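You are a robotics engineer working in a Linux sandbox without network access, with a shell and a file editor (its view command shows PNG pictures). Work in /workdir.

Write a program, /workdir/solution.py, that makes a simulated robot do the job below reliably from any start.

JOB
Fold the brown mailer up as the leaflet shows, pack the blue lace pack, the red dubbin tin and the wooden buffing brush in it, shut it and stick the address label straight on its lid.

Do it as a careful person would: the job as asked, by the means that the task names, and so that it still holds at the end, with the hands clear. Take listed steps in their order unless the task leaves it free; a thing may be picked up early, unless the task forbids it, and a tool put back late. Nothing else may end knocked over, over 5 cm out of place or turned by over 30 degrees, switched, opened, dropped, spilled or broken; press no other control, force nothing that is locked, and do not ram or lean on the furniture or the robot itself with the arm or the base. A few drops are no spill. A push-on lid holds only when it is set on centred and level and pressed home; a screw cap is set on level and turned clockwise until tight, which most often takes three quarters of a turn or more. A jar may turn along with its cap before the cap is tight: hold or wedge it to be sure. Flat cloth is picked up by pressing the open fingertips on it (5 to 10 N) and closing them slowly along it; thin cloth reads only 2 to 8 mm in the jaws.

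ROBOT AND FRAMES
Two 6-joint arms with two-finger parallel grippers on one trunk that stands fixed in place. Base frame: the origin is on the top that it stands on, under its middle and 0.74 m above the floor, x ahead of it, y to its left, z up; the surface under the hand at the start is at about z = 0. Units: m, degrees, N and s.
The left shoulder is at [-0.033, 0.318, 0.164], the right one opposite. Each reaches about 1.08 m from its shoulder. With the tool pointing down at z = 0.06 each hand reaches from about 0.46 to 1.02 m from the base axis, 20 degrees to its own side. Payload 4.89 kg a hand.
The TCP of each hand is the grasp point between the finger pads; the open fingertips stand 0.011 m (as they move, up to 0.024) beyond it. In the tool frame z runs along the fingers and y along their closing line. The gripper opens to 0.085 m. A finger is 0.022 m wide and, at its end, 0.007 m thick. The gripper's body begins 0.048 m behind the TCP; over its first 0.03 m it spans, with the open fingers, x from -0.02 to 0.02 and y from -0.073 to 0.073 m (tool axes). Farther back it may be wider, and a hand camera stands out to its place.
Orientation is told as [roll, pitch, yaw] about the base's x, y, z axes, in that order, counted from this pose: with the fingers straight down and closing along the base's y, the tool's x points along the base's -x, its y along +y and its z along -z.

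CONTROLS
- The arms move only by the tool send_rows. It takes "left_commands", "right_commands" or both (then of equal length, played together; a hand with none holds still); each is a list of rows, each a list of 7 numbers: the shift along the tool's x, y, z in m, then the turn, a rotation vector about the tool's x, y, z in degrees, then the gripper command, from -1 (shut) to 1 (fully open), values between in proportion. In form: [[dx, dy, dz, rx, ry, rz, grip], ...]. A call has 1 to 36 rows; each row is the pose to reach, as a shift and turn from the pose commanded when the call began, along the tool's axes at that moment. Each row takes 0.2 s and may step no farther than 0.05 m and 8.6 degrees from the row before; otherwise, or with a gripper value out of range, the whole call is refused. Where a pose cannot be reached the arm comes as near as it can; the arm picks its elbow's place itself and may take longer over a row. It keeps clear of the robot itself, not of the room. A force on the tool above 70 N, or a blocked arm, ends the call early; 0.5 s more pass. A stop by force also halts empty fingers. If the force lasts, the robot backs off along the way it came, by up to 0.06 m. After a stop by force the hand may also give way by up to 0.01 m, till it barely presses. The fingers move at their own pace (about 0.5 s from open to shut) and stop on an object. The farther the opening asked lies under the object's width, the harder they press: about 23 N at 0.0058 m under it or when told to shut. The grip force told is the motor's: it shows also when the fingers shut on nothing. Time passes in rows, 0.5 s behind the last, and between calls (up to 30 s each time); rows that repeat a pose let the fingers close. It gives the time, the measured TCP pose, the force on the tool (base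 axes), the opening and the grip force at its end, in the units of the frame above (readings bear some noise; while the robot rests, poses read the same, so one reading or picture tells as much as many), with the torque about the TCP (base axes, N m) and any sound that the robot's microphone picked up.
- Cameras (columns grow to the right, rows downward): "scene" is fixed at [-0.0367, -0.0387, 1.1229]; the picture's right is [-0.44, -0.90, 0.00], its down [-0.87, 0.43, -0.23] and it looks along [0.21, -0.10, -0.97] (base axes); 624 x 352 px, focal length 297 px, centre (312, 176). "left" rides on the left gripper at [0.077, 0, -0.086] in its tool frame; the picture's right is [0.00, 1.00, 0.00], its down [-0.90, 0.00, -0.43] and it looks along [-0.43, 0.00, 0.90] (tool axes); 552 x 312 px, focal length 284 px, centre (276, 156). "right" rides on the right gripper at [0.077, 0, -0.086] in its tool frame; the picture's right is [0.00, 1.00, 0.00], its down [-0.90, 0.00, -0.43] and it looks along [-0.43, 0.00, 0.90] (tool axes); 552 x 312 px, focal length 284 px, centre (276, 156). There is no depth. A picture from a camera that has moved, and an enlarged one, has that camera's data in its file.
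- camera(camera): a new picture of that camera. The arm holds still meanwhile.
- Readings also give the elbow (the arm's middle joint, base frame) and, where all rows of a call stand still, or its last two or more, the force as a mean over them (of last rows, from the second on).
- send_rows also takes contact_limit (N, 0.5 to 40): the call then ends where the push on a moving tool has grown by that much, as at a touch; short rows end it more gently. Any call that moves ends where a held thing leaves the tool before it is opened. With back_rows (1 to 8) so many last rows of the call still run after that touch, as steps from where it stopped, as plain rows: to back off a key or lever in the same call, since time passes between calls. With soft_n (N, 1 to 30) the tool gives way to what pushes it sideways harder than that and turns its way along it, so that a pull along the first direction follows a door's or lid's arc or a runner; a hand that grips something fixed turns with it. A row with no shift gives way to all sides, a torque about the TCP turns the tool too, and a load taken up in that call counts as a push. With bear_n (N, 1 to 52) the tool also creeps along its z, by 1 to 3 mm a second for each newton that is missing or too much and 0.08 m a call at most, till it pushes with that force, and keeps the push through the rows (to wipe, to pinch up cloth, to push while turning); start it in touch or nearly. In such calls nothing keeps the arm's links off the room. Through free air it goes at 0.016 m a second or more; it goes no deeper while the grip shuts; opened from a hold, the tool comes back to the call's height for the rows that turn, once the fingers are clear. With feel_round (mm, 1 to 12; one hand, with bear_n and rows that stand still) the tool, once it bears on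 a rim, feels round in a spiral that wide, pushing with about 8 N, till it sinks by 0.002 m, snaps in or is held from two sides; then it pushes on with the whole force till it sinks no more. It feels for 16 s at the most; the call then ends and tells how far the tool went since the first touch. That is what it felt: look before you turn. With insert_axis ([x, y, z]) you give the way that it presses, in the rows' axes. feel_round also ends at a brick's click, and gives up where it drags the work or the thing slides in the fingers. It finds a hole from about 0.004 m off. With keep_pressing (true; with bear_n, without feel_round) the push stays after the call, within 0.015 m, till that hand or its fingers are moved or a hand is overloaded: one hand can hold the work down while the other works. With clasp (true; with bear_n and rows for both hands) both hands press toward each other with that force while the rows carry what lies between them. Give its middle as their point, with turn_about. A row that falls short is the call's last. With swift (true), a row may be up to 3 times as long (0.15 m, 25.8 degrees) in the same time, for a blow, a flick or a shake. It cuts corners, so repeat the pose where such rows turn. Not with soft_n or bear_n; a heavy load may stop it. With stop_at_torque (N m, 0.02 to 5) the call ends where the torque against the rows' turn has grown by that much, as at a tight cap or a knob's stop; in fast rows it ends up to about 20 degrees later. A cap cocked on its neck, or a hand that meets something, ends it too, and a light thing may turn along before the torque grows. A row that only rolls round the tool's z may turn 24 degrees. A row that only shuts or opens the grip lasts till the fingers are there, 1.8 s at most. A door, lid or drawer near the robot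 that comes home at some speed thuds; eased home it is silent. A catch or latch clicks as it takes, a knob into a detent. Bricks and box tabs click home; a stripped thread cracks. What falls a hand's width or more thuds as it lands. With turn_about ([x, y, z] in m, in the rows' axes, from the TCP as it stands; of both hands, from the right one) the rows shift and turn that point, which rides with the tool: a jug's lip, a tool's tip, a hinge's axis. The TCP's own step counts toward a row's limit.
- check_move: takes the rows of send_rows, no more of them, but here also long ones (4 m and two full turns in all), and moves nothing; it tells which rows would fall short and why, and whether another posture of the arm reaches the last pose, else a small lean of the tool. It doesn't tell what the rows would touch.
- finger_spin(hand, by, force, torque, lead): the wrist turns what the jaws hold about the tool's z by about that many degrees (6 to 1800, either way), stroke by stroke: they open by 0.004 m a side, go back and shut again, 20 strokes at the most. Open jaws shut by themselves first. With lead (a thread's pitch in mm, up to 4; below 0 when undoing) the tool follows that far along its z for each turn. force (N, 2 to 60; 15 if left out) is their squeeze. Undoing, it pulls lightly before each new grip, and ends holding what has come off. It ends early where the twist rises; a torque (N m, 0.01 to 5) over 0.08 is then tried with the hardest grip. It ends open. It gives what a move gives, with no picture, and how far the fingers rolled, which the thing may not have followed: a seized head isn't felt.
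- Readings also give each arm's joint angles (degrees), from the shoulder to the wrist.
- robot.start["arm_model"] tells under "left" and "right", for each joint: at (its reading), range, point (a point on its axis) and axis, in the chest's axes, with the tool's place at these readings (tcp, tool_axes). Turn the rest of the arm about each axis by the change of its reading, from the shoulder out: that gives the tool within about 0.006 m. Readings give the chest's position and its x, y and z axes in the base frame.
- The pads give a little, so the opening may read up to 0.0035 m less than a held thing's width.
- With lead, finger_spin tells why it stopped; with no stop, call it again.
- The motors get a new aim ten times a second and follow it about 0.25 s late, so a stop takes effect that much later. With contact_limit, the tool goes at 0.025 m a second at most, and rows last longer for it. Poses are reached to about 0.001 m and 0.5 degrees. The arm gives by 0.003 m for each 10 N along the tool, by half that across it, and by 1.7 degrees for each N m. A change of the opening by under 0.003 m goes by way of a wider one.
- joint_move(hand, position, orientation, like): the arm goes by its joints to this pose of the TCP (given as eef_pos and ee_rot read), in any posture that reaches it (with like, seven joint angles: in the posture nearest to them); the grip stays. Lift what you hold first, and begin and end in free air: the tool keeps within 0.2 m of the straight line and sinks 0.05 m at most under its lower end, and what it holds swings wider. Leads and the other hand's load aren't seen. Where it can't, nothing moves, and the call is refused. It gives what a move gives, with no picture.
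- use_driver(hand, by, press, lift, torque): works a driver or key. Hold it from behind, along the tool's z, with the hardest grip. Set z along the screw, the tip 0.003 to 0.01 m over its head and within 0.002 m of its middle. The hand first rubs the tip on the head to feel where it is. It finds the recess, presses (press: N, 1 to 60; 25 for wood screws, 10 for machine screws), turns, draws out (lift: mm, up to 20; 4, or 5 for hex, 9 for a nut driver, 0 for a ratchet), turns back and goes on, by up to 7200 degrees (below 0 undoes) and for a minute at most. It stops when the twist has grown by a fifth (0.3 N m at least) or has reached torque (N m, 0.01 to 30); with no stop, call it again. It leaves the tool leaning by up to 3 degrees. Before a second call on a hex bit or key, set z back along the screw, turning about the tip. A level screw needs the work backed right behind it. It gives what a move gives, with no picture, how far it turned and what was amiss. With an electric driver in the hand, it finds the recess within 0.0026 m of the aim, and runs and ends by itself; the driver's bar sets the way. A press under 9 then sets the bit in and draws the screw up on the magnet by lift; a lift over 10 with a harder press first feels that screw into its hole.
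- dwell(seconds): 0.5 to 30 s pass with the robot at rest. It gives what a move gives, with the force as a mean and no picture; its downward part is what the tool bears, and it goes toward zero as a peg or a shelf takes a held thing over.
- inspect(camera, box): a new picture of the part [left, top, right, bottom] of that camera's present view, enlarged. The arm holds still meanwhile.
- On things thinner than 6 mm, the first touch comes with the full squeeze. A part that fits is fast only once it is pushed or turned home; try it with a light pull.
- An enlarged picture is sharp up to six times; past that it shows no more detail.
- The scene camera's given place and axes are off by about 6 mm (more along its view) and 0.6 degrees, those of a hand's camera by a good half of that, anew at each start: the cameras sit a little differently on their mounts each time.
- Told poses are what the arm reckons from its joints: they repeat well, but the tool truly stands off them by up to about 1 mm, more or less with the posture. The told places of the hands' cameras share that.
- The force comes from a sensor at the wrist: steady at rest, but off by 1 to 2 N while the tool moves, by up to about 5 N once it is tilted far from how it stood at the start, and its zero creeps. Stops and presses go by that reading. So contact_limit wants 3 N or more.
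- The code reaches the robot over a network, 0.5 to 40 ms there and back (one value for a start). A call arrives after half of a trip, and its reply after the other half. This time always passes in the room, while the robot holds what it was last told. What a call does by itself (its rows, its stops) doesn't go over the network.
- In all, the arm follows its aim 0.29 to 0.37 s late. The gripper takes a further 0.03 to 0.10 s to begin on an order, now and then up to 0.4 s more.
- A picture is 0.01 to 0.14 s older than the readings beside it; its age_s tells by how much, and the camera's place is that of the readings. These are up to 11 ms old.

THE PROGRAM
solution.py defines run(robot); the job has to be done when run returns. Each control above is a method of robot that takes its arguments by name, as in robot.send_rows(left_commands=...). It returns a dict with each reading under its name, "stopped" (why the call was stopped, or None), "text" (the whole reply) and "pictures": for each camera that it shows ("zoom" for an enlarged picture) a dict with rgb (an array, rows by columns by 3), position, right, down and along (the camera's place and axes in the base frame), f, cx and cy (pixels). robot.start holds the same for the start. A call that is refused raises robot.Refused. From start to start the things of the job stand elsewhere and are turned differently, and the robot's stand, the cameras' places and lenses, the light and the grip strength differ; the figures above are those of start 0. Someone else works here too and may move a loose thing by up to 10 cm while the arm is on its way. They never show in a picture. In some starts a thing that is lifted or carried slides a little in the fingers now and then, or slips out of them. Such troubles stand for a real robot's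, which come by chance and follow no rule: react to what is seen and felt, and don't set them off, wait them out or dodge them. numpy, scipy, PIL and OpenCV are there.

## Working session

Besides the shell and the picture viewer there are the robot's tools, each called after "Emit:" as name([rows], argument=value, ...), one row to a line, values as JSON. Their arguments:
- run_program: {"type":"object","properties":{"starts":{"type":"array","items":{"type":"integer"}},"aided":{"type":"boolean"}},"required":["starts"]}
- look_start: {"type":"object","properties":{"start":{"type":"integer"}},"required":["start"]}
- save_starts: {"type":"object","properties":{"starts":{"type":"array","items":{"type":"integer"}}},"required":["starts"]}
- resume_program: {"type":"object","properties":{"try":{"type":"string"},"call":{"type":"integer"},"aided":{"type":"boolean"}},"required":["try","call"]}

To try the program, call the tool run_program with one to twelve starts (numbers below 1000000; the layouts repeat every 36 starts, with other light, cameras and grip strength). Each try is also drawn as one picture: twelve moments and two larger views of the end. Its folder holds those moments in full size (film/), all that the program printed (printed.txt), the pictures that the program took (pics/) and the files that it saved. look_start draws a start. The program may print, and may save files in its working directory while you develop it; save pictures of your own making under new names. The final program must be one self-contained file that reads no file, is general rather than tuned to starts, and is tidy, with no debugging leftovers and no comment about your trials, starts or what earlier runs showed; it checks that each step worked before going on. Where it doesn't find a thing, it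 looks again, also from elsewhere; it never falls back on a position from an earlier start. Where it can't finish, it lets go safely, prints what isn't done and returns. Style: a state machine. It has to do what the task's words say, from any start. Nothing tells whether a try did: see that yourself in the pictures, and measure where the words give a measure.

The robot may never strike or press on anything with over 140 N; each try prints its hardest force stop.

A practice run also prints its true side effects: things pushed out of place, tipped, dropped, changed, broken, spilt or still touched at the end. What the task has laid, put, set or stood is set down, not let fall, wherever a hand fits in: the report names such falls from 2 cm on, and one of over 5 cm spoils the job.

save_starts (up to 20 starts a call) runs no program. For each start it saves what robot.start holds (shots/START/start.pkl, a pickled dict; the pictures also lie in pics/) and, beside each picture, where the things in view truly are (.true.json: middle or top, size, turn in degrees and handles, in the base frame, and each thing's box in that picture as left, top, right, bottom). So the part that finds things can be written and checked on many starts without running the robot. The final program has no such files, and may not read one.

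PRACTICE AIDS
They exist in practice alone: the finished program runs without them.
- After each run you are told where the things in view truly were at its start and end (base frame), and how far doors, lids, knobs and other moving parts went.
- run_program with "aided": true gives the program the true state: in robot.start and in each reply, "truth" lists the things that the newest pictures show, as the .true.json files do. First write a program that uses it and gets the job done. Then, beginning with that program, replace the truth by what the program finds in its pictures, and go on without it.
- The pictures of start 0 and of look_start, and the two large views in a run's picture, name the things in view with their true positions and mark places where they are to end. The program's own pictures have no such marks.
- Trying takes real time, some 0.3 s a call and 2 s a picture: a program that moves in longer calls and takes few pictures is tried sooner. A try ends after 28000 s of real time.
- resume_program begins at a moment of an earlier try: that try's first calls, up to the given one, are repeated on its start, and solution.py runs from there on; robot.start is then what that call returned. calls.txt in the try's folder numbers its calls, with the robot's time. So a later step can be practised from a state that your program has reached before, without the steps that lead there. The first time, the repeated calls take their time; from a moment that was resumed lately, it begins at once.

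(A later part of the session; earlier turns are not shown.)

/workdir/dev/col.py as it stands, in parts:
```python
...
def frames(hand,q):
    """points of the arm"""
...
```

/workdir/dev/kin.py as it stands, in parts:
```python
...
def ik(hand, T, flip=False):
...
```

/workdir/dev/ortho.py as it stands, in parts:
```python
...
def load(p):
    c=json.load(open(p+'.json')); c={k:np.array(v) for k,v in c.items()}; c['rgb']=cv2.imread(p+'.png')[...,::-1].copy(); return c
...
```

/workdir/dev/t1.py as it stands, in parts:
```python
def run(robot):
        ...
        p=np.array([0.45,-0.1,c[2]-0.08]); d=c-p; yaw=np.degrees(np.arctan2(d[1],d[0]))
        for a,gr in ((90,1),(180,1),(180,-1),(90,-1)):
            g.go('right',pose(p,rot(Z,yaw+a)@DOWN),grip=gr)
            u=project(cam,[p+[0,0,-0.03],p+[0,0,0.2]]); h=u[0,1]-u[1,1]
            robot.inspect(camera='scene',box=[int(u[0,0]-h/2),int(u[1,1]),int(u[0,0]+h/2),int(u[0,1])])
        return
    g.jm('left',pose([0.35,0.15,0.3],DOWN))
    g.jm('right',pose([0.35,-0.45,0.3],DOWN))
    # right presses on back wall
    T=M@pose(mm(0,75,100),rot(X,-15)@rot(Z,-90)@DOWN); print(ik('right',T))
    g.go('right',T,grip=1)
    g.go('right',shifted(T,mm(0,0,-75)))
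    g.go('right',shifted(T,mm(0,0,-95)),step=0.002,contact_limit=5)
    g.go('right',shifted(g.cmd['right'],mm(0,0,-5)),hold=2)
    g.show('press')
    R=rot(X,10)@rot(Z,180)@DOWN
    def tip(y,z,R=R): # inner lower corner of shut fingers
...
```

```bash
mkdir -p /workdir/src && cd /workdir/src && cat > a_geom.py <<'EOF'
"""Fold the mailer, pack the three goods, shut it and stick the label on.

Lengths are in mm and angles in degrees, except in the calls to the robot.
The mailer's frame has its origin under the middle of its floor, x to its
right and y toward its lid.
"""
import itertools

import cv2
import numpy as np
from scipy import ndimage, sparse
from scipy.optimize import least_squares
from scipy.sparse.csgraph import dijkstra
from scipy.spatial.transform import Rotation


class Trouble(Exception):
    """A step did not go as it should."""


# --------------------------------------------------------------------------
# Poses
# --------------------------------------------------------------------------

X, Y, Z = np.eye(3)
DOWN = np.diag([-1.0, 1.0, -1.0])
FLIP_X = np.diag([-1.0, 1.0, 1.0, 1.0])
FLIP_Y = np.diag([1.0, -1.0, 1.0, 1.0])


def sin(degrees):
    return np.sin(np.radians(degrees))


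def cos(degrees):
    return np.cos(np.radians(degrees))


def atan2(y, x):
    return np.degrees(np.arctan2(y, x))


def wrap(degrees, period=360.0):
    return (degrees + period / 2) % period - period / 2


def norm(v):
    return np.sqrt(np.einsum("...i,...i", v, v))


def heading(degrees):
    return np.array([cos(degrees), sin(degrees), 0.0])


def rot(axis, degrees):
    """Rotation matrices about one unit axis."""
    cross = np.cross(np.eye(3), axis)
    angle = np.asarray(degrees, float)[..., None, None]
    return np.eye(3) + sin(angle) * cross + (1 - cos(angle)) * (cross @ cross)


def pose(place=(0, 0, 0), axes=np.eye(3)):
    T = np.zeros(np.broadcast_shapes(np.shape(place)[:-1], np.shape(axes)[:-2]) + (4, 4))
    T[..., :3, :3], T[..., :3, 3], T[..., 3, 3] = axes, place, 1
    return T


def lying(x, y, yaw, z=0.0):
    """The pose of something level."""
    return pose(np.stack(np.broadcast_arrays(x, y, z), -1), rot(Z, yaw))


def spot_of(T):
    """x, y and yaw of something level."""
    return np.array([T[0, 3], T[1, 3], atan2(T[1, 0], T[0, 0])])


def hinge(point, axis, degrees):
    """A turn about an axis through a point."""
    R = rot(axis, degrees)
    return pose(point - R @ np.asarray(point, float), R)


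inv = np.linalg.inv


def apply(T, points):
    points = np.asarray(points, float)
    if points.ndim == 1:
        return T[..., :3, :3] @ points + T[..., :3, 3]
    return points @ np.swapaxes(T[..., :3, :3], -1, -2) + T[..., None, :3, 3]


def shifted(T, shift):
    return pose(shift) @ T


def turn_between(A, B):
    return Rotation.from_matrix(A[:3, :3].T @ B[:3, :3]).as_rotvec(degrees=True)


def blend(A, B, share):
    turn = Rotation.from_rotvec(share * turn_between(A, B), degrees=True).as_matrix()
    return pose(A[:3, 3] + share * (B[:3, 3] - A[:3, 3]), A[:3, :3] @ turn)


# --------------------------------------------------------------------------
# The arms
# --------------------------------------------------------------------------

HANDS = ("left", "right")
OTHER = {"left": "right", "right": "left"}
OPEN = 85.0
SHOULDER = np.array([60.0, -420.0, 164.0])  # the left arm mirrors the right one
UPPER_ARM, FOREARM, WRIST_ASIDE, WRIST, HAND = 425.0, 392.0, 134.0, 100.0, 242.0
JOINT_RANGE = np.array([[-165, 165], [-60, 108], [18, 160], [-60, 200], [18, 162], [-171, 171]], float)

# The arm as a chain of balls, from its foot to its fingertips.
ARM_RADII = np.array([66] * 3 + [60] * 2 + [52] * 5 + [57] * 3 + [42] * 6 + [42] * 5
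                     + [42, 42, 41, 40, 40, 39, 34, 20, 13, 24] + [21, 22, 16, 12] * 2, float)
FOOT, TRUNK, FOREARM_BALLS = slice(0, 3), slice(0, 10), slice(13, 18)
MOVING, LINKS, WRIST_ON, GRIPPER = slice(3, None), slice(3, 28), slice(19, None), slice(28, None)


def finger_length(gap):
    """How far the fingertips stand beyond the TCP at this opening."""
    return 24.2 - 57 * (0.996 - np.sqrt(1 - (np.asarray(gap) / 114 - 0.0906) ** 2))


def tool(tip, camera, lean=0.0, toward=0.0, gap=0.0):
    """The TCP pose with the fingertips at tip, the camera on the side of the
    heading `camera`, and the hand leaning toward the heading `toward`."""
    axes = rot(heading(toward + 90), lean) @ rot(Z, camera - 180) @ DOWN
    return pose(np.asarray(tip, float) - finger_length(gap) * axes[:, 2], axes)


def joints(hand, T):
    """Joint angles for TCP poses; NaN where the arm does not reach."""
    if hand == "left":
        T = FLIP_Y @ T @ FLIP_Y
    wrist = T[..., :3, 3] - HAND * T[..., :3, 2] - SHOULDER
    with np.errstate(invalid="ignore"):
        out = np.sqrt(wrist[..., 0] ** 2 + wrist[..., 1] ** 2 - WRIST_ASIDE ** 2)
        q1 = wrap(atan2(wrist[..., 1], wrist[..., 0]) - atan2(WRIST_ASIDE, out))
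        axes = rot(Z, -q1) @ T[..., :3, :3]
        q5 = np.degrees(np.arccos(-axes[..., 1, 2]))
        pitch = atan2(-axes[..., 0, 2], -axes[..., 2, 2])
        r, h = out - WRIST * cos(pitch), wrist[..., 2] + WRIST * sin(pitch)
        q3 = np.degrees(np.arccos((r * r + h * h - UPPER_ARM ** 2 - FOREARM ** 2) / (2 * UPPER_ARM * FOREARM)))
        q2 = atan2(r, h) - atan2(FOREARM * sin(q3), UPPER_ARM + FOREARM * cos(q3))
        roll = np.swapaxes(rot(Y, pitch) @ rot(X, q5 - 90) @ DOWN, -1, -2) @ axes
        q = np.stack([q1, q2, q3, wrap(q2 + q3 - pitch - 100) + 100, q5, atan2(roll[..., 1, 0], roll[..., 0, 0])], -1)
        within = ((q > JOINT_RANGE[:, 0]) & (q < JOINT_RANGE[:, 1])).all(-1) & (out > 70)
    return np.where(within[..., None], q, np.nan)


def arm_shape(hand, q, gap):
    """The TCP poses and the middles of the arm's balls at these joint angles."""
    swing = rot(Z, q[..., 0])
    aside = swing @ Y
    upper, fore = swing @ rot(Y, q[..., 1]) @ Z, swing @ rot(Y, q[..., 1] + q[..., 2]) @ Z
    pitched = swing @ rot(Y, q[..., 1] + q[..., 2] - q[..., 3])
    ahead = pitched @ X
    axes = pitched @ rot(X, q[..., 4] - 90) @ DOWN @ rot(Z, q[..., 5])
    elbow = SHOULDER + UPPER_ARM * upper + 7 * aside
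    wrist = elbow + FOREARM * fore + 127 * aside
    tcp = wrist + WRIST * ahead + HAND * axes[..., 2]
    balls = [SHOULDER + z * Z + 0 * aside for z in (-120, -50, 15)]
    balls += [SHOULDER + d * aside for d in (80, 155)]
    balls += [SHOULDER + 138 * aside + d * upper for d in (75, 145, 215, 285, 355)]
    balls += [elbow + d * aside for d in (140, 80, 15)]
    balls += [elbow + d * fore for d in (60, 115, 170, 225, 280, 335)]
    balls += [wrist - d * aside for d in (147, 100, 50)] + [wrist + d * ahead for d in (-8, 45)]
    half, tip = np.asarray(gap)[..., None] / 2, finger_length(gap)[..., None]
    local = [(0, 0, z) for z in (-262, -235, -205, -175, -140, -105, -72)]
    local += [(81, 0, -94), (55, 0, -110), (-42, 0, -93)]
    for s in (1, -1):
        local += [(0, s * (43 + 0.24 * half), -66), (0, s * (30 + 0.56 * half), -35),
                  (0, s * (half + 8), tip - 32), (0, s * (half + 3), tip - 11)]
    balls += [tcp + x * axes[..., 0] + y * axes[..., 1] + z * axes[..., 2] for x, y, z in local]
    T, balls = pose(tcp, axes), np.stack(balls, -2).astype(np.float32)
    if hand == "left":
        T, balls = FLIP_Y @ T @ FLIP_Y, balls * np.float32([1, -1, 1])
    return T, balls


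def ball_gap(a, a_radii, b, b_radii):
    """The least distance between two sets of balls."""
    square = (a * a).sum(-1)[..., :, None] + (b * b).sum(-1)[..., None, :] - 2 * a @ np.swapaxes(b, -1, -2)
    return (np.sqrt(np.abs(square)) - np.float32(a_radii[:, None] + b_radii)).min((-1, -2))


def arms_gap(a, b):
    return ball_gap(a, ARM_RADII, b, ARM_RADII)


def own_gap(balls):
    """How far an arm is from where the robot would stop it short of itself."""
    return np.minimum(*(ball_gap(balls[..., a, :], ARM_RADII[a], balls[..., b, :], ARM_RADII[b]) - keep
                        for a, b, keep in ((TRUNK, WRIST_ON, 26), (FOREARM_BALLS, GRIPPER, 10))))


PARKED = {"left": tool((416, 407, 400), 180), "right": tool((416, -407, 400), 180)}
EOF
cat > b_mailer.py <<'EOF'


# --------------------------------------------------------------------------
# The mailer
# --------------------------------------------------------------------------

CARD = 3.0
SIDES = {"right": 1, "left": -1}


def both_halves(points):
    return points + [(-x, y) for x, y in points[::-1]]


def make_panels():
    """name: (parent, nearest point of its crease, outline) on the flat blank."""
    panels = {
        "floor": (None, None, both_halves([(103.3, -58.9), (103.3, 58.9)])),
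        "front wall": ("floor", (0, -58.9), both_halves([(100, -135.5), (100, -58.9)])),
        "back wall": ("floor", (0, 58.9), both_halves([(100, 58.9), (100, 136.1)])),
        "lid": ("back wall", (0, 136.1), both_halves([(93, 136.1), (93, 250.5)])),
        "tuck flap": ("lid", (0, 250.5), both_halves([(88, 250.5), (88, 298), (85, 309.5), (76.5, 318), (65, 321)])),
    }
    ear = [(100, 61), (151, 61), (154, 65), (154, 117), (130, 131), (100, 133)]
    right = {
        "front ear": ("front wall", 100, [(x, -y) for x, y in ear[::-1]]),
        "back ear": ("back wall", 100, ear),
        "outer wall": ("floor", 103.3, [(103.3, -60), (180.3, -60), (180.3, 60), (103.3, 60)]),
        "wall top": ("outer wall", 180.3, [(180.3, -56.5), (187, -56.5), (187, 56.5), (180.3, 56.5)]),
        "inner wall": ("wall top", 187, [(187, -56.2), (260, -53), (260, 53), (187, 56.2)]),
        "lid wing": ("lid", 92.3, [(92.3, 138), (104, 139), (118, 144), (130, 152), (145, 167), (160, 187),
                                   (160.5, 220), (92.3, 243)]),
    }
    for side, s in SIDES.items():
        for name, (parent, crease, outline) in right.items():
            parent = parent if parent not in right else f"{side} {parent}"
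            panels[f"{side} {name}"] = (parent, (s * crease, 0), [(s * x, y) for x, y in outline[::s]])
    return {name: (parent, crease, np.array([(x, y, CARD / 2) for x, y in outline]))
            for name, (parent, crease, outline) in panels.items()}


PANELS = make_panels()


def panel_poses(folds):
    """Where the folds (name: degrees) take each panel of the flat blank."""
    poses = {}
    for name, (parent, crease, _) in PANELS.items():
        poses[name] = poses.get(parent, np.eye(4))
        if folds.get(name):
            axis = np.sign([crease[1], -crease[0], 0])
            poses[name] = poses[name] @ hinge((*crease, CARD / 2), axis, folds[name])
    return poses


def along_outline(corners, spacing):
    """Points round a polygon, its corners among them."""
    ends = np.roll(corners, -1, 0)
    return np.vstack([np.linspace(a, b, int(norm(b - a) // spacing) + 1, endpoint=False)
                      for a, b in zip(corners, ends)])


def mailer_rim(folds):
    points = np.vstack([apply(T, along_outline(PANELS[name][2], 30)) for name, T in panel_poses(folds).items()])
    return points[np.unique(np.round(points / 12), axis=0, return_index=True)[1]]


class Box:
    """A block between two corners of its own frame."""

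    def __init__(self, frame, low, high):
        low, high = np.array(low, float), np.array(high, float)
        self.frame, self.half = frame @ pose((low + high) / 2), np.float32((high - low) / 2)
        self.inward = np.float32(inv(self.frame))

    def distance(self, points):
        local = points.reshape(-1, 3) @ self.inward[:3, :3].T + self.inward[:3, 3]
        return norm(np.maximum(np.abs(local) - self.half, 0)).reshape(points.shape[:-1])

    def corners(self):
        return apply(self.frame, np.array(list(itertools.product((-1, 1), repeat=3))) * self.half)


def mailer_boxes(frame, folds):
    return [Box(frame @ T, PANELS[name][2].min(0) - 1.5 * Z, PANELS[name][2].max(0) + 1.5 * Z)
            for name, T in panel_poses(folds).items()]


def box_gap(boxes, balls, radii):
    """The least distance between blocks and a set of balls."""
    gap = np.full(balls.shape[:-2], np.inf)
    for box in boxes:
        gap = np.minimum(gap, (box.distance(balls) - radii).min(-1))
    return gap
EOF
cat > c_strokes.py <<'EOF'


# --------------------------------------------------------------------------
# What the hands do, in the mailer's frame
# --------------------------------------------------------------------------

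class Stroke:
    """One hand's way through a step: named legs, each a list of (pose, finger gap).
    It begins and ends in free air. `bears` lists where it needs the table under it."""

    def __init__(self, cost=0.0, bears=(), **legs):
        self.cost, self.bears, self.legs = cost, np.reshape(bears, (-1, 3)), legs

    def keys(self, names=None):
        return [key for name, leg in self.legs.items() if names is None or name in names for key in leg]

    def changed(self, before, after=np.eye(4), cost=0.0):
        legs = {name: [(before @ T @ after, gap) for T, gap in leg] for name, leg in self.legs.items()}
        return Stroke(self.cost + cost, apply(before, self.bears), **legs)

    def on_side(self, s):
        """This stroke, laid out for the right side, on side s."""
        return self if s > 0 else self.changed(FLIP_X, FLIP_Y)

    def either_way(self, cost=0.0):
        """This stroke, and the same with the camera on the other side."""
        return [self, self.changed(np.eye(4), lying(0, 0, 180), cost)]


class Step:
    """The ways to do a step: strokes for the working hand and, for each job of the
    other hand, its strokes and the legs of the work that it lasts through.
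    `shapes` are the folds that the mailer goes through."""

    def __init__(self, work, shapes, **helps):
        self.work, self.shapes, self.helps = work, shapes, helps


def key(tip, camera, lean=0.0, toward=0.0, gap=0.0):
    return tool(tip, camera, lean, toward, gap), gap


def presses(x, y, camera, z=CARD, gap=OPEN, above=100.0, cost=0.0):
    """Fingertips pressed on the card."""
    over, near, on = (key((x, y, h), camera, gap=gap) for h in (above, z + 8, z))
    return Stroke(cost, (x, y, 0), come=[over, near], on=[on], leave=[near, over]).either_way()


def pinches(x, y, camera, roll=None):
    """An upright wall taken from above; `roll` tips the mailer up by it."""
    over, down = key((x, y, 105), camera, gap=50), key((x, y, 42), camera, gap=50)
    legs = dict(come=[over, down], shut=[(down[0], 0.0)])
    if roll is not None:
        legs["tip"] = [(roll @ down[0], 0.0)]
    return Stroke(**legs, leave=[down, over]).either_way()


def front_pinches(xs, raised=0):
    """The front wall taken from above, to tip the mailer's side `raised` off the table."""
    roll = hinge((-150 * raised, 0, 0), Y, -7 * raised) if raised else None
    return [stroke for x in xs for stroke in pinches(x, -58.9, 0, roll)]


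def under_panel(crease, outward, angle, radius, below):
    """A point on the outer side of a panel that is folded up by angle."""
    along, up = cos(angle) * outward + sin(angle) * Z, cos(angle) * Z - sin(angle) * outward
    return np.asarray(crease, float) + radius * along - below * up


def front_wall_step(folds):
    """Shut fingertips lift the edge by friction and roll under it, then get behind
    the wall and fold it well past upright, so that it springs back to nearly upright."""
    def corner_at(angle, radius, lean, below=1.5):
        point = under_panel((55, -58.9, 1.5), -Y, angle, radius, below)
        return key(point - 6.5 * (cos(lean) * Y + sin(lean) * Z), 0, lean, 270)

    stroke = Stroke(
        come=[key((55, -149, z), 0) for z in (45, 6)],
        edge=[corner_at(0, 76.6, 0)],
        lift=[corner_at(9 * u, 74.4, 50 * u) for u in np.linspace(0, 1, 9)]
        + [corner_at(a, 73, 50) for a in (14, 22, 30, 38, 46, 54)],
        under=[corner_at(44, 75, 50), corner_at(34, 84, 50), corner_at(12, 84, 50), corner_at(13, 62, 50)],
        fold=[corner_at(a, 62, 50 - a / 7) for a in np.linspace(25, 143, 9)],
        leave=[corner_at(a, 62, 30) for a in (120, 100, 80, 60)] + [corner_at(58, 115, 30)])
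    work = [s.on_side(side) for side in (1, -1) for s in stroke.either_way()]
    hold = [s for x in (-45, 45) for s in presses(x, 36, 90, above=45)]
    return Step(work, [{**folds, "front wall": a} for a in (20, 77)], hold=(hold, None))


def back_wall_step(folds, s):
    """One hand tips the blank, the other gets under a corner of the tuck flap and
    swings the back wall and the lid well past upright."""
    def at(angle, x, radius, toward, lean=50):
        return key(under_panel((x, 58.9, 1.5), Y, angle, radius, 9), toward - 90, lean, toward)

    work = []
    for toward in (15, 50, 85):
        out, late = heading(toward), max(toward, 60)
        tip = np.array([65, 296, 8.0]) + 7 * out
        x, radius = tip[0], tip[1] - 58.9
        work += Stroke(
            come=[key(tip + d * out + h * Z, toward - 90, 50, toward) for d, h in ((45, 40), (40, 0), (0, 0))],
            rest=[at(5, x, radius, toward)],
            fold=[at(a, x - a / 8, radius - a / 8, toward + (late - toward) * a / 75) for a in (15, 30, 45, 60, 75)]
            + [at(a, 55, r, late) for a, r in ((90, 200), (103, 165), (116, 140), (130, 135), (143, 135))],
            leave=[at(a, 55, r, late) for a, r in ((120, 140), (100, 170), (85, 215), (70, 245), (66, 300))],
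        ).either_way()
    hold = [stroke for side in (1, -1) for stroke in presses(222 * side, 0, 90 - 90 * side, above=45)[:1]]
    return Step([w.on_side(s) for w in work], [{**folds, "back wall": a} for a in (10, 40, 77)],
                tip=(front_pinches((-45, 45), s), ("come", "rest")), hold=(hold, None))


def ear_step(folds, side, end):
    """A leaning finger sweeps the ear round, low down, nearly flat on its wall."""
    def at(angle, radius, toward, z=18):
        half_finger = 11 * abs(cos(angle + toward)) + 5 * abs(sin(angle + toward))
        tip = np.array([100, 61, z]) + radius * heading(-angle) + (1.5 + half_finger) * heading(90 - angle)
        return key(tip, toward - 90, 45, toward)

    stroke = Stroke(
        come=[key((200, 110, 50), -75, 45, 15), key((143, 95, 18), -75, 45, 15)],
        fold=[at(0, 43, 15), at(20, 41, 12), at(45, 36, 5), at(70, 34, 0), at(95, 34, -5), at(120, 34, -15),
              at(145, 36, -25), at(165, 38, -30), at(182, 38, -30)],
        leave=[at(140, 36, -22), at(100, 34, -8), at(60, 36, 0), key((185, 10, 50), -90, 45, 0)])
    if end == "front":
        stroke = stroke.changed(pose(2 * Y) @ FLIP_Y, FLIP_Y)
    s = SIDES[side]
    return Step([w.on_side(s) for w in stroke.either_way(30 * (end == "back"))], [folds],
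                hold=(front_pinches((-45 * s, -70 * s)), None))


def side_step(folds, side):
    """One hand tips the mailer. The other gets under the side flap, raises it, rolls
    the inner wall over with one finger and squeezes it home against the outer wall."""
    def raising(angle, radius, lean):
        return key(under_panel((103.3, -10, 1.5), X, angle, radius, 8), 270, lean, 0)

    def rolling(angle, outer):
        x, z = 96.6 - 48 * sin(angle) + 1.5 * cos(angle), 78.5 + 48 * cos(angle) + 1.5 * sin(angle)
        return key(((x + outer) / 2, 0, z), 270, gap=outer - x)

    home = rolling(180, 105)
    stroke = Stroke(
        come=[key((x, -10, z), 270, 45, 0) for x, z in ((295, 50), (285, 9), (243, 9))],
        rest=[raising(14, 140, 45)],
        lift=[raising(a, 143 - a / 5, 55 - a / 2) for a in (28, 42, 56, 70, 84, 96)],
        roll=[rolling(25, 105), rolling(50, 112), rolling(75, 112), rolling(95, 109)]
        + [rolling(a, 106) for a in (115, 135, 150, 165)] + [home],
        squeeze=[(home[0], 0.0)],
        leave=[(home[0], 35.0), key((100, 0, 110), 270, gap=35)])
    s = SIDES[side]
    shapes = [{**folds, f"{side} outer wall": a} for a in (10, 50, 90)]
    return Step([stroke.on_side(s)], shapes, tip=(front_pinches((-40 * s, -65 * s), s), None))
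EOF
cat > d_plan.py <<'EOF'


# --------------------------------------------------------------------------
# Planning
# --------------------------------------------------------------------------

TIGHT, ROOMY = 6.0, 30.0  # the least clearance taken, and one beyond which more is no better
MAST = [Box(np.eye(4), (-48, -48, 0), (48, 48, 70)), Box(np.eye(4), (-95, -32, 65), (85, 32, 118)),
        Box(pose((0, 0, 100), rot(Y, -9.6)), (-22, -22, 0), (22, 22, 1000))]
CEILING = 720.0


class Room:
    """What is known of the things on the table."""

    def __init__(self):
        self.mailer, self.folds = None, {}
        self.blocks = {}  # name: Box
        self.table = [-np.inf, np.inf]  # x of its edges

    def arm_gap(self, balls, ignore=()):
        """An arm's distance from itself, the table and all that stands on it but the mailer."""
        boxes = MAST + [box for name, box in self.blocks.items() if name not in ignore]
        heights, radii = balls[..., LINKS, 2], ARM_RADII[LINKS]
        gap = np.minimum(own_gap(balls), box_gap(boxes, balls[..., MOVING, :], ARM_RADII[MOVING]))
        gap = np.minimum(gap, np.minimum(heights - radii, CEILING - heights - radii).min(-1))
        return np.nan_to_num(gap, nan=-np.inf)

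    def travel_gap(self, hand, q, gap, other, load=None):
        """The clearance of an arm on its way, with a load (balls in the tool's frame, radius)."""
        T, balls = arm_shape(hand, q, gap)
        boxes = [] if self.mailer is None else mailer_boxes(self.mailer, self.folds)
        moving, radii = balls[..., MOVING, :], ARM_RADII[MOVING]
        clear = np.minimum(self.arm_gap(balls), arms_gap(balls, other))
        clear = np.minimum(clear, np.minimum(box_gap(boxes, moving, radii), (moving[..., 2] - radii).min(-1)))
        if load is not None:
            held, radii = np.float32(apply(T, load[0])), np.full(len(load[0]), load[1])
            boxes += MAST + list(self.blocks.values())
            for each in (box_gap(boxes, held, radii), ball_gap(held, radii, other, ARM_RADII),
                         ball_gap(held, radii, balls[..., :19, :], ARM_RADII[:19]), (held[..., 2] - radii).min(-1)):
                clear = np.minimum(clear, each)
        return clear

    def on_table(self, frames, points, margin):
        x = apply(frames, points)[..., 0]
        return ((x > self.table[0] + margin) & (x < self.table[1] - margin)).all(-1)

    def mailer_gap(self, frames, folds):
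        """For the mailer at each of these frames: its clearance, and how much of
        it lies flat in the slit under the robot's feet."""
        rim = mailer_rim(folds)
        points = np.float32(apply(frames, rim))
        feet = np.minimum(np.hypot(points[..., 0] - SHOULDER[0], np.abs(points[..., 1]) + SHOULDER[1]) - 70,
                          np.min([box.distance(points) for box in MAST], 0))
        gap = box_gap(self.blocks.values(), points, 0)
        raised = rim[:, 2] > 2 * CARD
        if raised.any():
            gap = np.minimum(gap, feet[..., raised].min(-1))
        steady = self.on_table(frames, rim.mean(0)[None], 45) & self.on_table(frames, np.zeros((1, 3)), 15)
        return np.where(steady, gap, -np.inf), (feet <= 5).mean(-1)


def stroke_balls(room, hand, frames, keys, boxes=(), ignore=()):
    """An arm's balls along keys, given in each of these frames, and its least clearance.
    The blocks `boxes`, given in the same frame as the keys, count for all but the gripper."""
    q = joints(hand, frames[:, None] @ np.array([T for T, _ in keys]))
    reached = np.isfinite(q).all((1, 2)) & (np.abs(np.diff(q, axis=1)) < 100).all((1, 2))
    balls = np.zeros(q.shape[:2] + (len(ARM_RADII), 3), np.float32)
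    clear = np.full(len(frames), -np.inf)
    if reached.any():
        balls[reached] = arm_shape(hand, q[reached], np.array([gap for _, gap in keys]))[1]
        local = np.float32(apply(inv(frames[reached])[:, None], balls[reached][..., LINKS, :]))
        clear[reached] = np.minimum(room.arm_gap(balls[reached], ignore),
                                    box_gap(boxes, local, ARM_RADII[LINKS])).min(1)
    return balls, clear


def thinned(keys):
    """The keys that differ enough from the one before to be worth checking."""
    kept = keys[:1]
    for T, gap in keys[1:]:
        if norm(apply(T, [(0, 0, 0), (80, 0, -HAND)]) - apply(kept[-1][0], [(0, 0, 0), (80, 0, -HAND)])).max() > 25:
            kept.append((T, gap))
    return kept + keys[-1:]


def cramp(clear, least):
    """The cost of a small clearance, in mm of dragging."""
    return np.where(clear >= least, 12 * np.maximum(ROOMY - np.maximum(clear, least), 0), np.inf)


def standing_boxes(shapes):
    boxes = [box for folds in shapes for box in mailer_boxes(np.eye(4), folds) if box.corners()[:, 2].max() > 30]
    return list({box.frame.round(1).tobytes(): box for box in boxes}.values())


def rate_step(room, steps, frames, least):
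    """For the mailer at each frame: the cost of the best way among these steps,
    and that way as (working hand, {job: stroke})."""
    best, ways = np.full(len(frames), np.inf), [None] * len(frames)
    for step in steps:
        boxes = standing_boxes(step.shapes)
        gaps, buried = zip(*(room.mailer_gap(frames, folds) for folds in step.shapes))
        place_cost = cramp(np.min(gaps, 0), least) / 2 + 1500 * np.max(buried, 0)
        for hand, work in itertools.product(HANDS, step.work):
            cost = np.where(room.on_table(frames, work.bears, 8), place_cost + work.cost, np.inf)
            index = np.flatnonzero(cost < best)
            balls, clear = stroke_balls(room, hand, frames[index], thinned(work.keys()), boxes)
            if not step.helps:
                clear = np.minimum(clear, arms_gap(balls, parked_balls(OTHER[hand])).min(1))
            cost = cost[index] + cramp(clear, least)
            promising = cost < best[index]
            index, cost, balls = index[promising], cost[promising], balls[promising]
            if not len(index):
                continue
            picks = {}
            for job, (strokes, during) in step.helps.items():
                near = balls if during is None else stroke_balls(room, hand, frames[index], work.keys(during))[0]
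                costs = []
                for stroke in strokes:
                    held, clear = stroke_balls(room, OTHER[hand], frames[index], stroke.keys()[:-1], boxes)
                    fits = (clear >= least) & room.on_table(frames[index], stroke.bears, 20)
                    clear[~fits] = -np.inf
                    for k in range(int(during is None), held.shape[1] - 1):
                        clear[fits] = np.minimum(clear[fits], arms_gap(near[fits], held[fits, k, None]).min(1))
                    costs.append(cramp(clear, least) + stroke.cost)
                picks[job] = [strokes[k] for k in np.argmin(costs, 0)]
                cost = cost + np.min(costs, 0)
            for k in np.flatnonzero(cost < best[index]):
                best[index[k]] = cost[k]
                ways[index[k]] = (hand, {"work": work, **{job: picks[job][k] for job in picks}})
    return best, ways


def parked_balls(hand):
    return arm_shape(hand, joints(hand, PARKED[hand]), OPEN)[1]


def in_parts(function, frames, size=1500):
    return np.concatenate([function(frames[k:k + size]) for k in range(0, len(frames), size)], -1)


class DragMap:
    """Where the mailer can be dragged from where it lies, with which grips, at what cost."""

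    CELL = np.array([20.0, 20.0, 12.0])
    WEIGHT = np.array([1.0, 1.0, 2.5])
    NEW_GRIP = 200.0

    def __init__(self, room, strokes):
        self.room, self.grips = room, list(itertools.product(HANDS, strokes))
        self.boxes = standing_boxes([room.folds])
        here = spot_of(room.mailer)
        low, high = np.minimum(here[:2], (100, -450)) - 60, np.maximum(here[:2], (480, 450)) + 60
        first = np.append(np.floor((low - here[:2]) / self.CELL[:2]), 0).astype(int)
        shape = (*np.ceil((high - low) / self.CELL[:2]).astype(int) + 1, round(360 / self.CELL[2]))
        cells = np.indices(shape).reshape(3, -1).T
        spots = here + (cells + first) * self.CELL
        gap, buried = in_parts(lambda f: np.array(room.mailer_gap(f, room.folds)), lying(*spots.T))
        start = np.ravel_multi_index(-first, shape)
        self.least = float(np.clip(gap[start] - 1, 0, 14))
        free = gap >= self.least
        free[start] = True
        start, cells, self.spots = free[:start].sum(), cells[free], spots[free]
        toll = (1 + 6 * buried + np.clip(ROOMY - gap, 0, ROOMY) / 10)[free]
        held = np.array([in_parts(lambda f: self.grip_fits(grip, f), lying(*self.spots.T)) for grip in self.grips])

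        # Layer 0 of the graph is the mailer let go of; each grip has a layer above it.
        count = len(cells)
        number = np.full(np.add(shape, (1, 1, 0)), -1)
        number[tuple(cells.T)] = np.arange(count)
        layer, cell = np.nonzero(held)
        edges = [(cell, (layer + 1) * count + cell, np.full(len(cell), self.NEW_GRIP / 2))]
        for move in list(itertools.product((-1, 0, 1), repeat=3))[:13]:
            beside = number[tuple(((cells + move) % number.shape).T)]
            layer, cell = np.nonzero(held & held[:, beside] & (beside >= 0))
            length = norm(move * self.CELL * self.WEIGHT) * (toll[cell] + toll[beside[cell]]) / 2
            edges.append(((layer + 1) * count + cell, (layer + 1) * count + beside[cell], length))
        a, b, length = map(np.concatenate, zip(*edges))
        graph = sparse.csr_matrix((length, (a, b)), ((len(self.grips) + 1) * count,) * 2)
        cost, self.before = dijkstra(graph, False, start, True)
        self.cost = cost[:count]

    def grip_fits(self, grip, frames):
        hand, stroke = grip
        balls, clear = stroke_balls(self.room, hand, frames, stroke.legs["come"], self.boxes)
        fits = (clear > 12) & self.room.on_table(frames, stroke.bears, 35)
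        fits[fits] = arms_gap(balls[fits], parked_balls(OTHER[hand])).min(1) > 12
        return fits

    def hauls(self, goal):
        """The way to a cell as a list of (hand, stroke, frames of the mailer)."""
        nodes = [goal]
        while self.before[nodes[-1]] >= 0:
            nodes.append(self.before[nodes[-1]])
        hauls = []
        for layer, group in itertools.groupby(nodes[::-1], lambda node: node // len(self.spots)):
            if layer:
                spots = self.spots[np.array(list(group)) % len(self.spots)]
                spots[:, 2] = np.unwrap(spots[:, 2], period=360)
                spots[1:-1] = (spots[:-2] + 2 * spots[1:-1] + spots[2:]) / 4
                hauls.append((*self.grips[layer - 1], lying(*spots.T)))
        return hauls


def plan_step(room, steps, grips, content=250.0):
    """Returns the hauls that bring the mailer to where one of the steps can be done,
    and the way to do it there. It stays where it is if that costs under `content`."""
    cost, ways = rate_step(room, steps, room.mailer[None], TIGHT)
    best, goal, way = cost[0], None, ways[0]
    if best < content:
        return [], way
    drags = DragMap(room, grips)
    order = np.argsort(drags.cost)[1:np.isfinite(drags.cost).sum()]
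    for k in range(0, len(order), 200):
        cells = order[k:k + 200]
        if drags.cost[cells[0]] / 2 >= best:
            break
        cost, ways = rate_step(room, steps, lying(*drags.spots[cells].T), TIGHT + 4)
        cost += drags.cost[cells] / 2
        if cost.min() < best:
            best, goal, way = cost.min(), cells[cost.argmin()], ways[cost.argmin()]
    if way is None:
        raise Trouble("there is no room for the hands")
    return ([] if goal is None else drags.hauls(goal)), way


def joint_line(a, b):
    return np.linspace(a, b, int((np.abs(b - a) / (2, 2, 2, 4, 4, 7)).max()) + 2)


def find_route(gap_at, start, goal):
    """Joint angles from start to goal that keep clear, by two trees grown toward each other."""
    ends = np.array([start, goal])
    end_gaps = gap_at(ends)
    scale = np.array([1, 1, 1, 0.6, 0.6, 0.25])

    def clear_part(a, b):
        line = joint_line(a, b)
        wanted = np.minimum((end_gaps - 2 + 0.5 * norm((line[:, None] - ends) * scale)).min(1), 22)
        return line[:np.argmin(np.append(gap_at(line) >= wanted, False))]

    def joined(a, b):
        return len(clear_part(a, b)) == len(joint_line(a, b))

    def grow(tree, target):
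        branch = min(tree, key=lambda each: norm((each[-1] - target) * scale))
        part = clear_part(branch[-1], target)
        if len(part) > 1:
            tree.append(branch + [part[-1]])
        return len(part) > 1

    chance = np.random.default_rng(0)
    trees = [[start]], [[goal]]
    for attempt in range(1500):
        if joined(trees[0][-1][-1], trees[1][-1][-1]):
            break
        spread = min(10 + attempt / 2, 50) * chance.normal(size=6)
        target = np.clip(start + chance.uniform() * (goal - start) + spread - (0, 10, 5, 0, 0, 0), *JOINT_RANGE.T)
        if grow(trees[attempt % 2], target):
            grow(trees[1 - attempt % 2], trees[attempt % 2][-1][-1])
    else:
        raise Trouble("the arm finds no clear way")
    corners = trees[0][-1] + trees[1][-1][::-1]
    route = np.vstack([joint_line(a, b) for a, b in zip(corners, corners[1:])])
    for _ in range(60 * (len(corners) > 2)):
        i, j = np.sort(chance.integers(len(route), size=2))
        if joined(route[i], route[j]):
            route = np.vstack([route[:i], joint_line(route[i], route[j]), route[j + 1:]])
    return route
EOF
cat > e_rig.py <<'EOF'


# --------------------------------------------------------------------------
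# Moving the hands
# --------------------------------------------------------------------------

GIVE = 0.3  # mm that the arm yields for each newton along the tool


class Rig:
    """The robot, moved through keys (pose, finger gap) in the base frame."""

    def __init__(self, robot, room):
        self.robot, self.room, self.reading = robot, room, robot.start
        self.aim = {hand: self.at(hand) for hand in HANDS}
        self.gap = {hand: min(self.opening(hand), OPEN) for hand in HANDS}
        self.heard = ""

    def at(self, hand):
        axes = Rotation.from_euler("xyz", self.reading[f"{hand}_ee_rot"], degrees=True).as_matrix() @ DOWN
        return pose(1000 * np.array(self.reading[f"{hand}_eef_pos"]), axes)

    def opening(self, hand):
        return 1000 * self.reading[f"{hand}_finger_gap"]

    def force(self, hand):
        return np.array(self.reading[f"{hand}_contact_force"])

    def balls(self, hand):
        return arm_shape(hand, joints(hand, self.aim[hand]), self.gap[hand])[1]

    def send(self, rows, **options):
        """Plays rows {hand: keys}. Returns whether an asked-for touch ended them."""
        for first in range(0, max(map(len, rows.values())), 36):
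            commands = {}
            for hand, keys in rows.items():
                start, commands[f"{hand}_commands"] = self.aim[hand], []
                for T, gap in keys[first:first + 36]:
                    if abs(gap - self.gap[hand]) > 3.2 or gap == 0:
                        self.gap[hand] = gap
                    row = (*(inv(start) @ T)[:3, 3] / 1000, *turn_between(start, T), 2 * self.gap[hand] / OPEN - 1)
                    commands[f"{hand}_commands"].append([float(value) for value in row])
                    self.aim[hand] = T
            self.reading = self.robot.send_rows(**commands, **options)
            self.heard += self.reading["text"]
            stopped = self.reading["stopped"] or next((name for name in self.reading if "out of reach" in name), None)
            if stopped:
                self.aim = {hand: self.at(hand) for hand in HANDS}
                if "as was asked" not in stopped:
                    raise Trouble(f"the arm stopped: {stopped}")
                return True
        return False

    def move(self, ways, speed=100.0, settle=0, **options):
        """Moves the hands together through their keys {hand: keys}, at up to speed mm/s."""
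        rows = {hand: [(self.aim[hand], self.gap[hand])] for hand in ways}
        for keys in zip(*ways.values()):
            pairs = [(rows[hand][-1], end) for hand, end in zip(ways, keys)]
            need = max(max(norm(B[:3, 3] - A[:3, 3]) / (0.2 * speed), norm(turn_between(A, B)) / 8.2)
                       for (A, _), (B, _) in pairs)
            count = max(1, int(np.ceil(need - 1e-6)))
            for hand, ((A, a), (B, b)) in zip(ways, pairs):
                rows[hand] += [(blend(A, B, u), a + u * (b - a)) for u in np.arange(1, count + 1) / count]
        return self.send({hand: keys[1:] + keys[-1:] * settle for hand, keys in rows.items()}, **options)

    def nudge(self, hand, shift, speed=30.0, **options):
        return self.move({hand: [(shifted(self.aim[hand], shift), self.gap[hand])]}, speed, **options)

    def fingers(self, hand, gap):
        self.move({hand: [(self.aim[hand], gap)]}, settle=1)

    def travel(self, hand, goal, gap, load=None):
        """Takes a hand through free air to a pose."""
        other, wider = self.balls(OTHER[hand]), max(gap, self.gap[hand])
        start, end = joints(hand, self.aim[hand]), joints(hand, goal)
        if np.isnan([start, end]).any():
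            raise Trouble("a pose is out of reach")
        route = find_route(lambda q: self.room.travel_gap(hand, q, wider, other, load), start, end)
        poses = arm_shape(hand, route, gap)[0]
        kept = [0]
        for k in range(1, len(poses) - 1):
            A, B = poses[kept[-1]], poses[k + 1]
            if norm(B[:3, 3] - A[:3, 3]) > 96 or norm(turn_between(A, B)) > 16.4 or \
                    np.abs(route[k + 1] - route[kept[-1]])[:5].max() > 14:
                kept.append(k)
        self.move({hand: [(poses[k], gap) for k in kept[1:]] + [(goal, gap)]}, 240)

    def park(self, hand):
        if not np.allclose(self.aim[hand], PARKED[hand], atol=0.01):
            self.travel(hand, PARKED[hand], self.gap[hand])

    def press(self, hand, on, force):
        """Presses the fingertips down with about this force on what is expected at the key `on`."""
        free = self.force(hand)[2]
        self.move({hand: [(shifted(on[0], -GIVE * force * Z), on[1])]}, 30, settle=1)
        for _ in range(3):
            missing = force - (self.force(hand)[2] - free)
            if abs(missing) < 1.5 + 0.15 * force:
                return
            self.nudge(hand, -GIVE * missing * Z, settle=1)
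        raise Trouble("the fingers do not bear where they should")
EOF
cd /workdir && cat src/a_geom.py src/b_mailer.py src/c_strokes.py src/d_plan.py src/e_rig.py > dev/lib.py && cd dev && python3 - <<'EOF'
from lib import *
import kin,time
for h in HANDS:
    T=tool((300,50,30),40,35,200); q=joints(h,T); Tm=T.copy(); Tm[:3,3]/=1000
    print(q,kin.ik(h,Tm),np.abs(arm_shape(h,q,0)[0]-T).max(),joints(h,PARKED[h]),arm_shape(h,q,0)[1].shape,len(ARM_RADII))
print(rot(Z,90)@X, apply(panel_poses({'front wall':90})['front wall'],[0,-135,1.5]), apply(panel_poses({'left outer wall':90})['left outer wall'],[-180,0,1.5]))
r=Room(); print(r.arm_gap(parked_balls('left')))
EOF
```

```text
[ 59.10034282  15.65718429 133.99979174 157.19918028  55.72059798
 -83.22870795] [ 59.10034282  15.65718429 133.99979174 157.19918028  55.72059798
 -83.22870795] 5.684341886080802e-14 [-20.00430915 -20.3708476   95.02005135  74.64920374  90.
 -20.00430915] (42, 3) 42
[  58.77983257   22.03382436  133.86159995  184.52346357   68.94599093
 -166.64946364] [  58.77983257   22.03382436  133.86159995  184.52346357   68.94599093
 -166.64946364] 1.7053025658242404e-13 [-20.00430915 -20.3708476   95.02005135  74.64920374  90.
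 -20.00430915] (42, 3) 42
[1.11022302e-16 1.00000000e+00 0.00000000e+00] [  0.  -58.9  77.6] [-103.3    0.    78.2]
-8.193603515625
```

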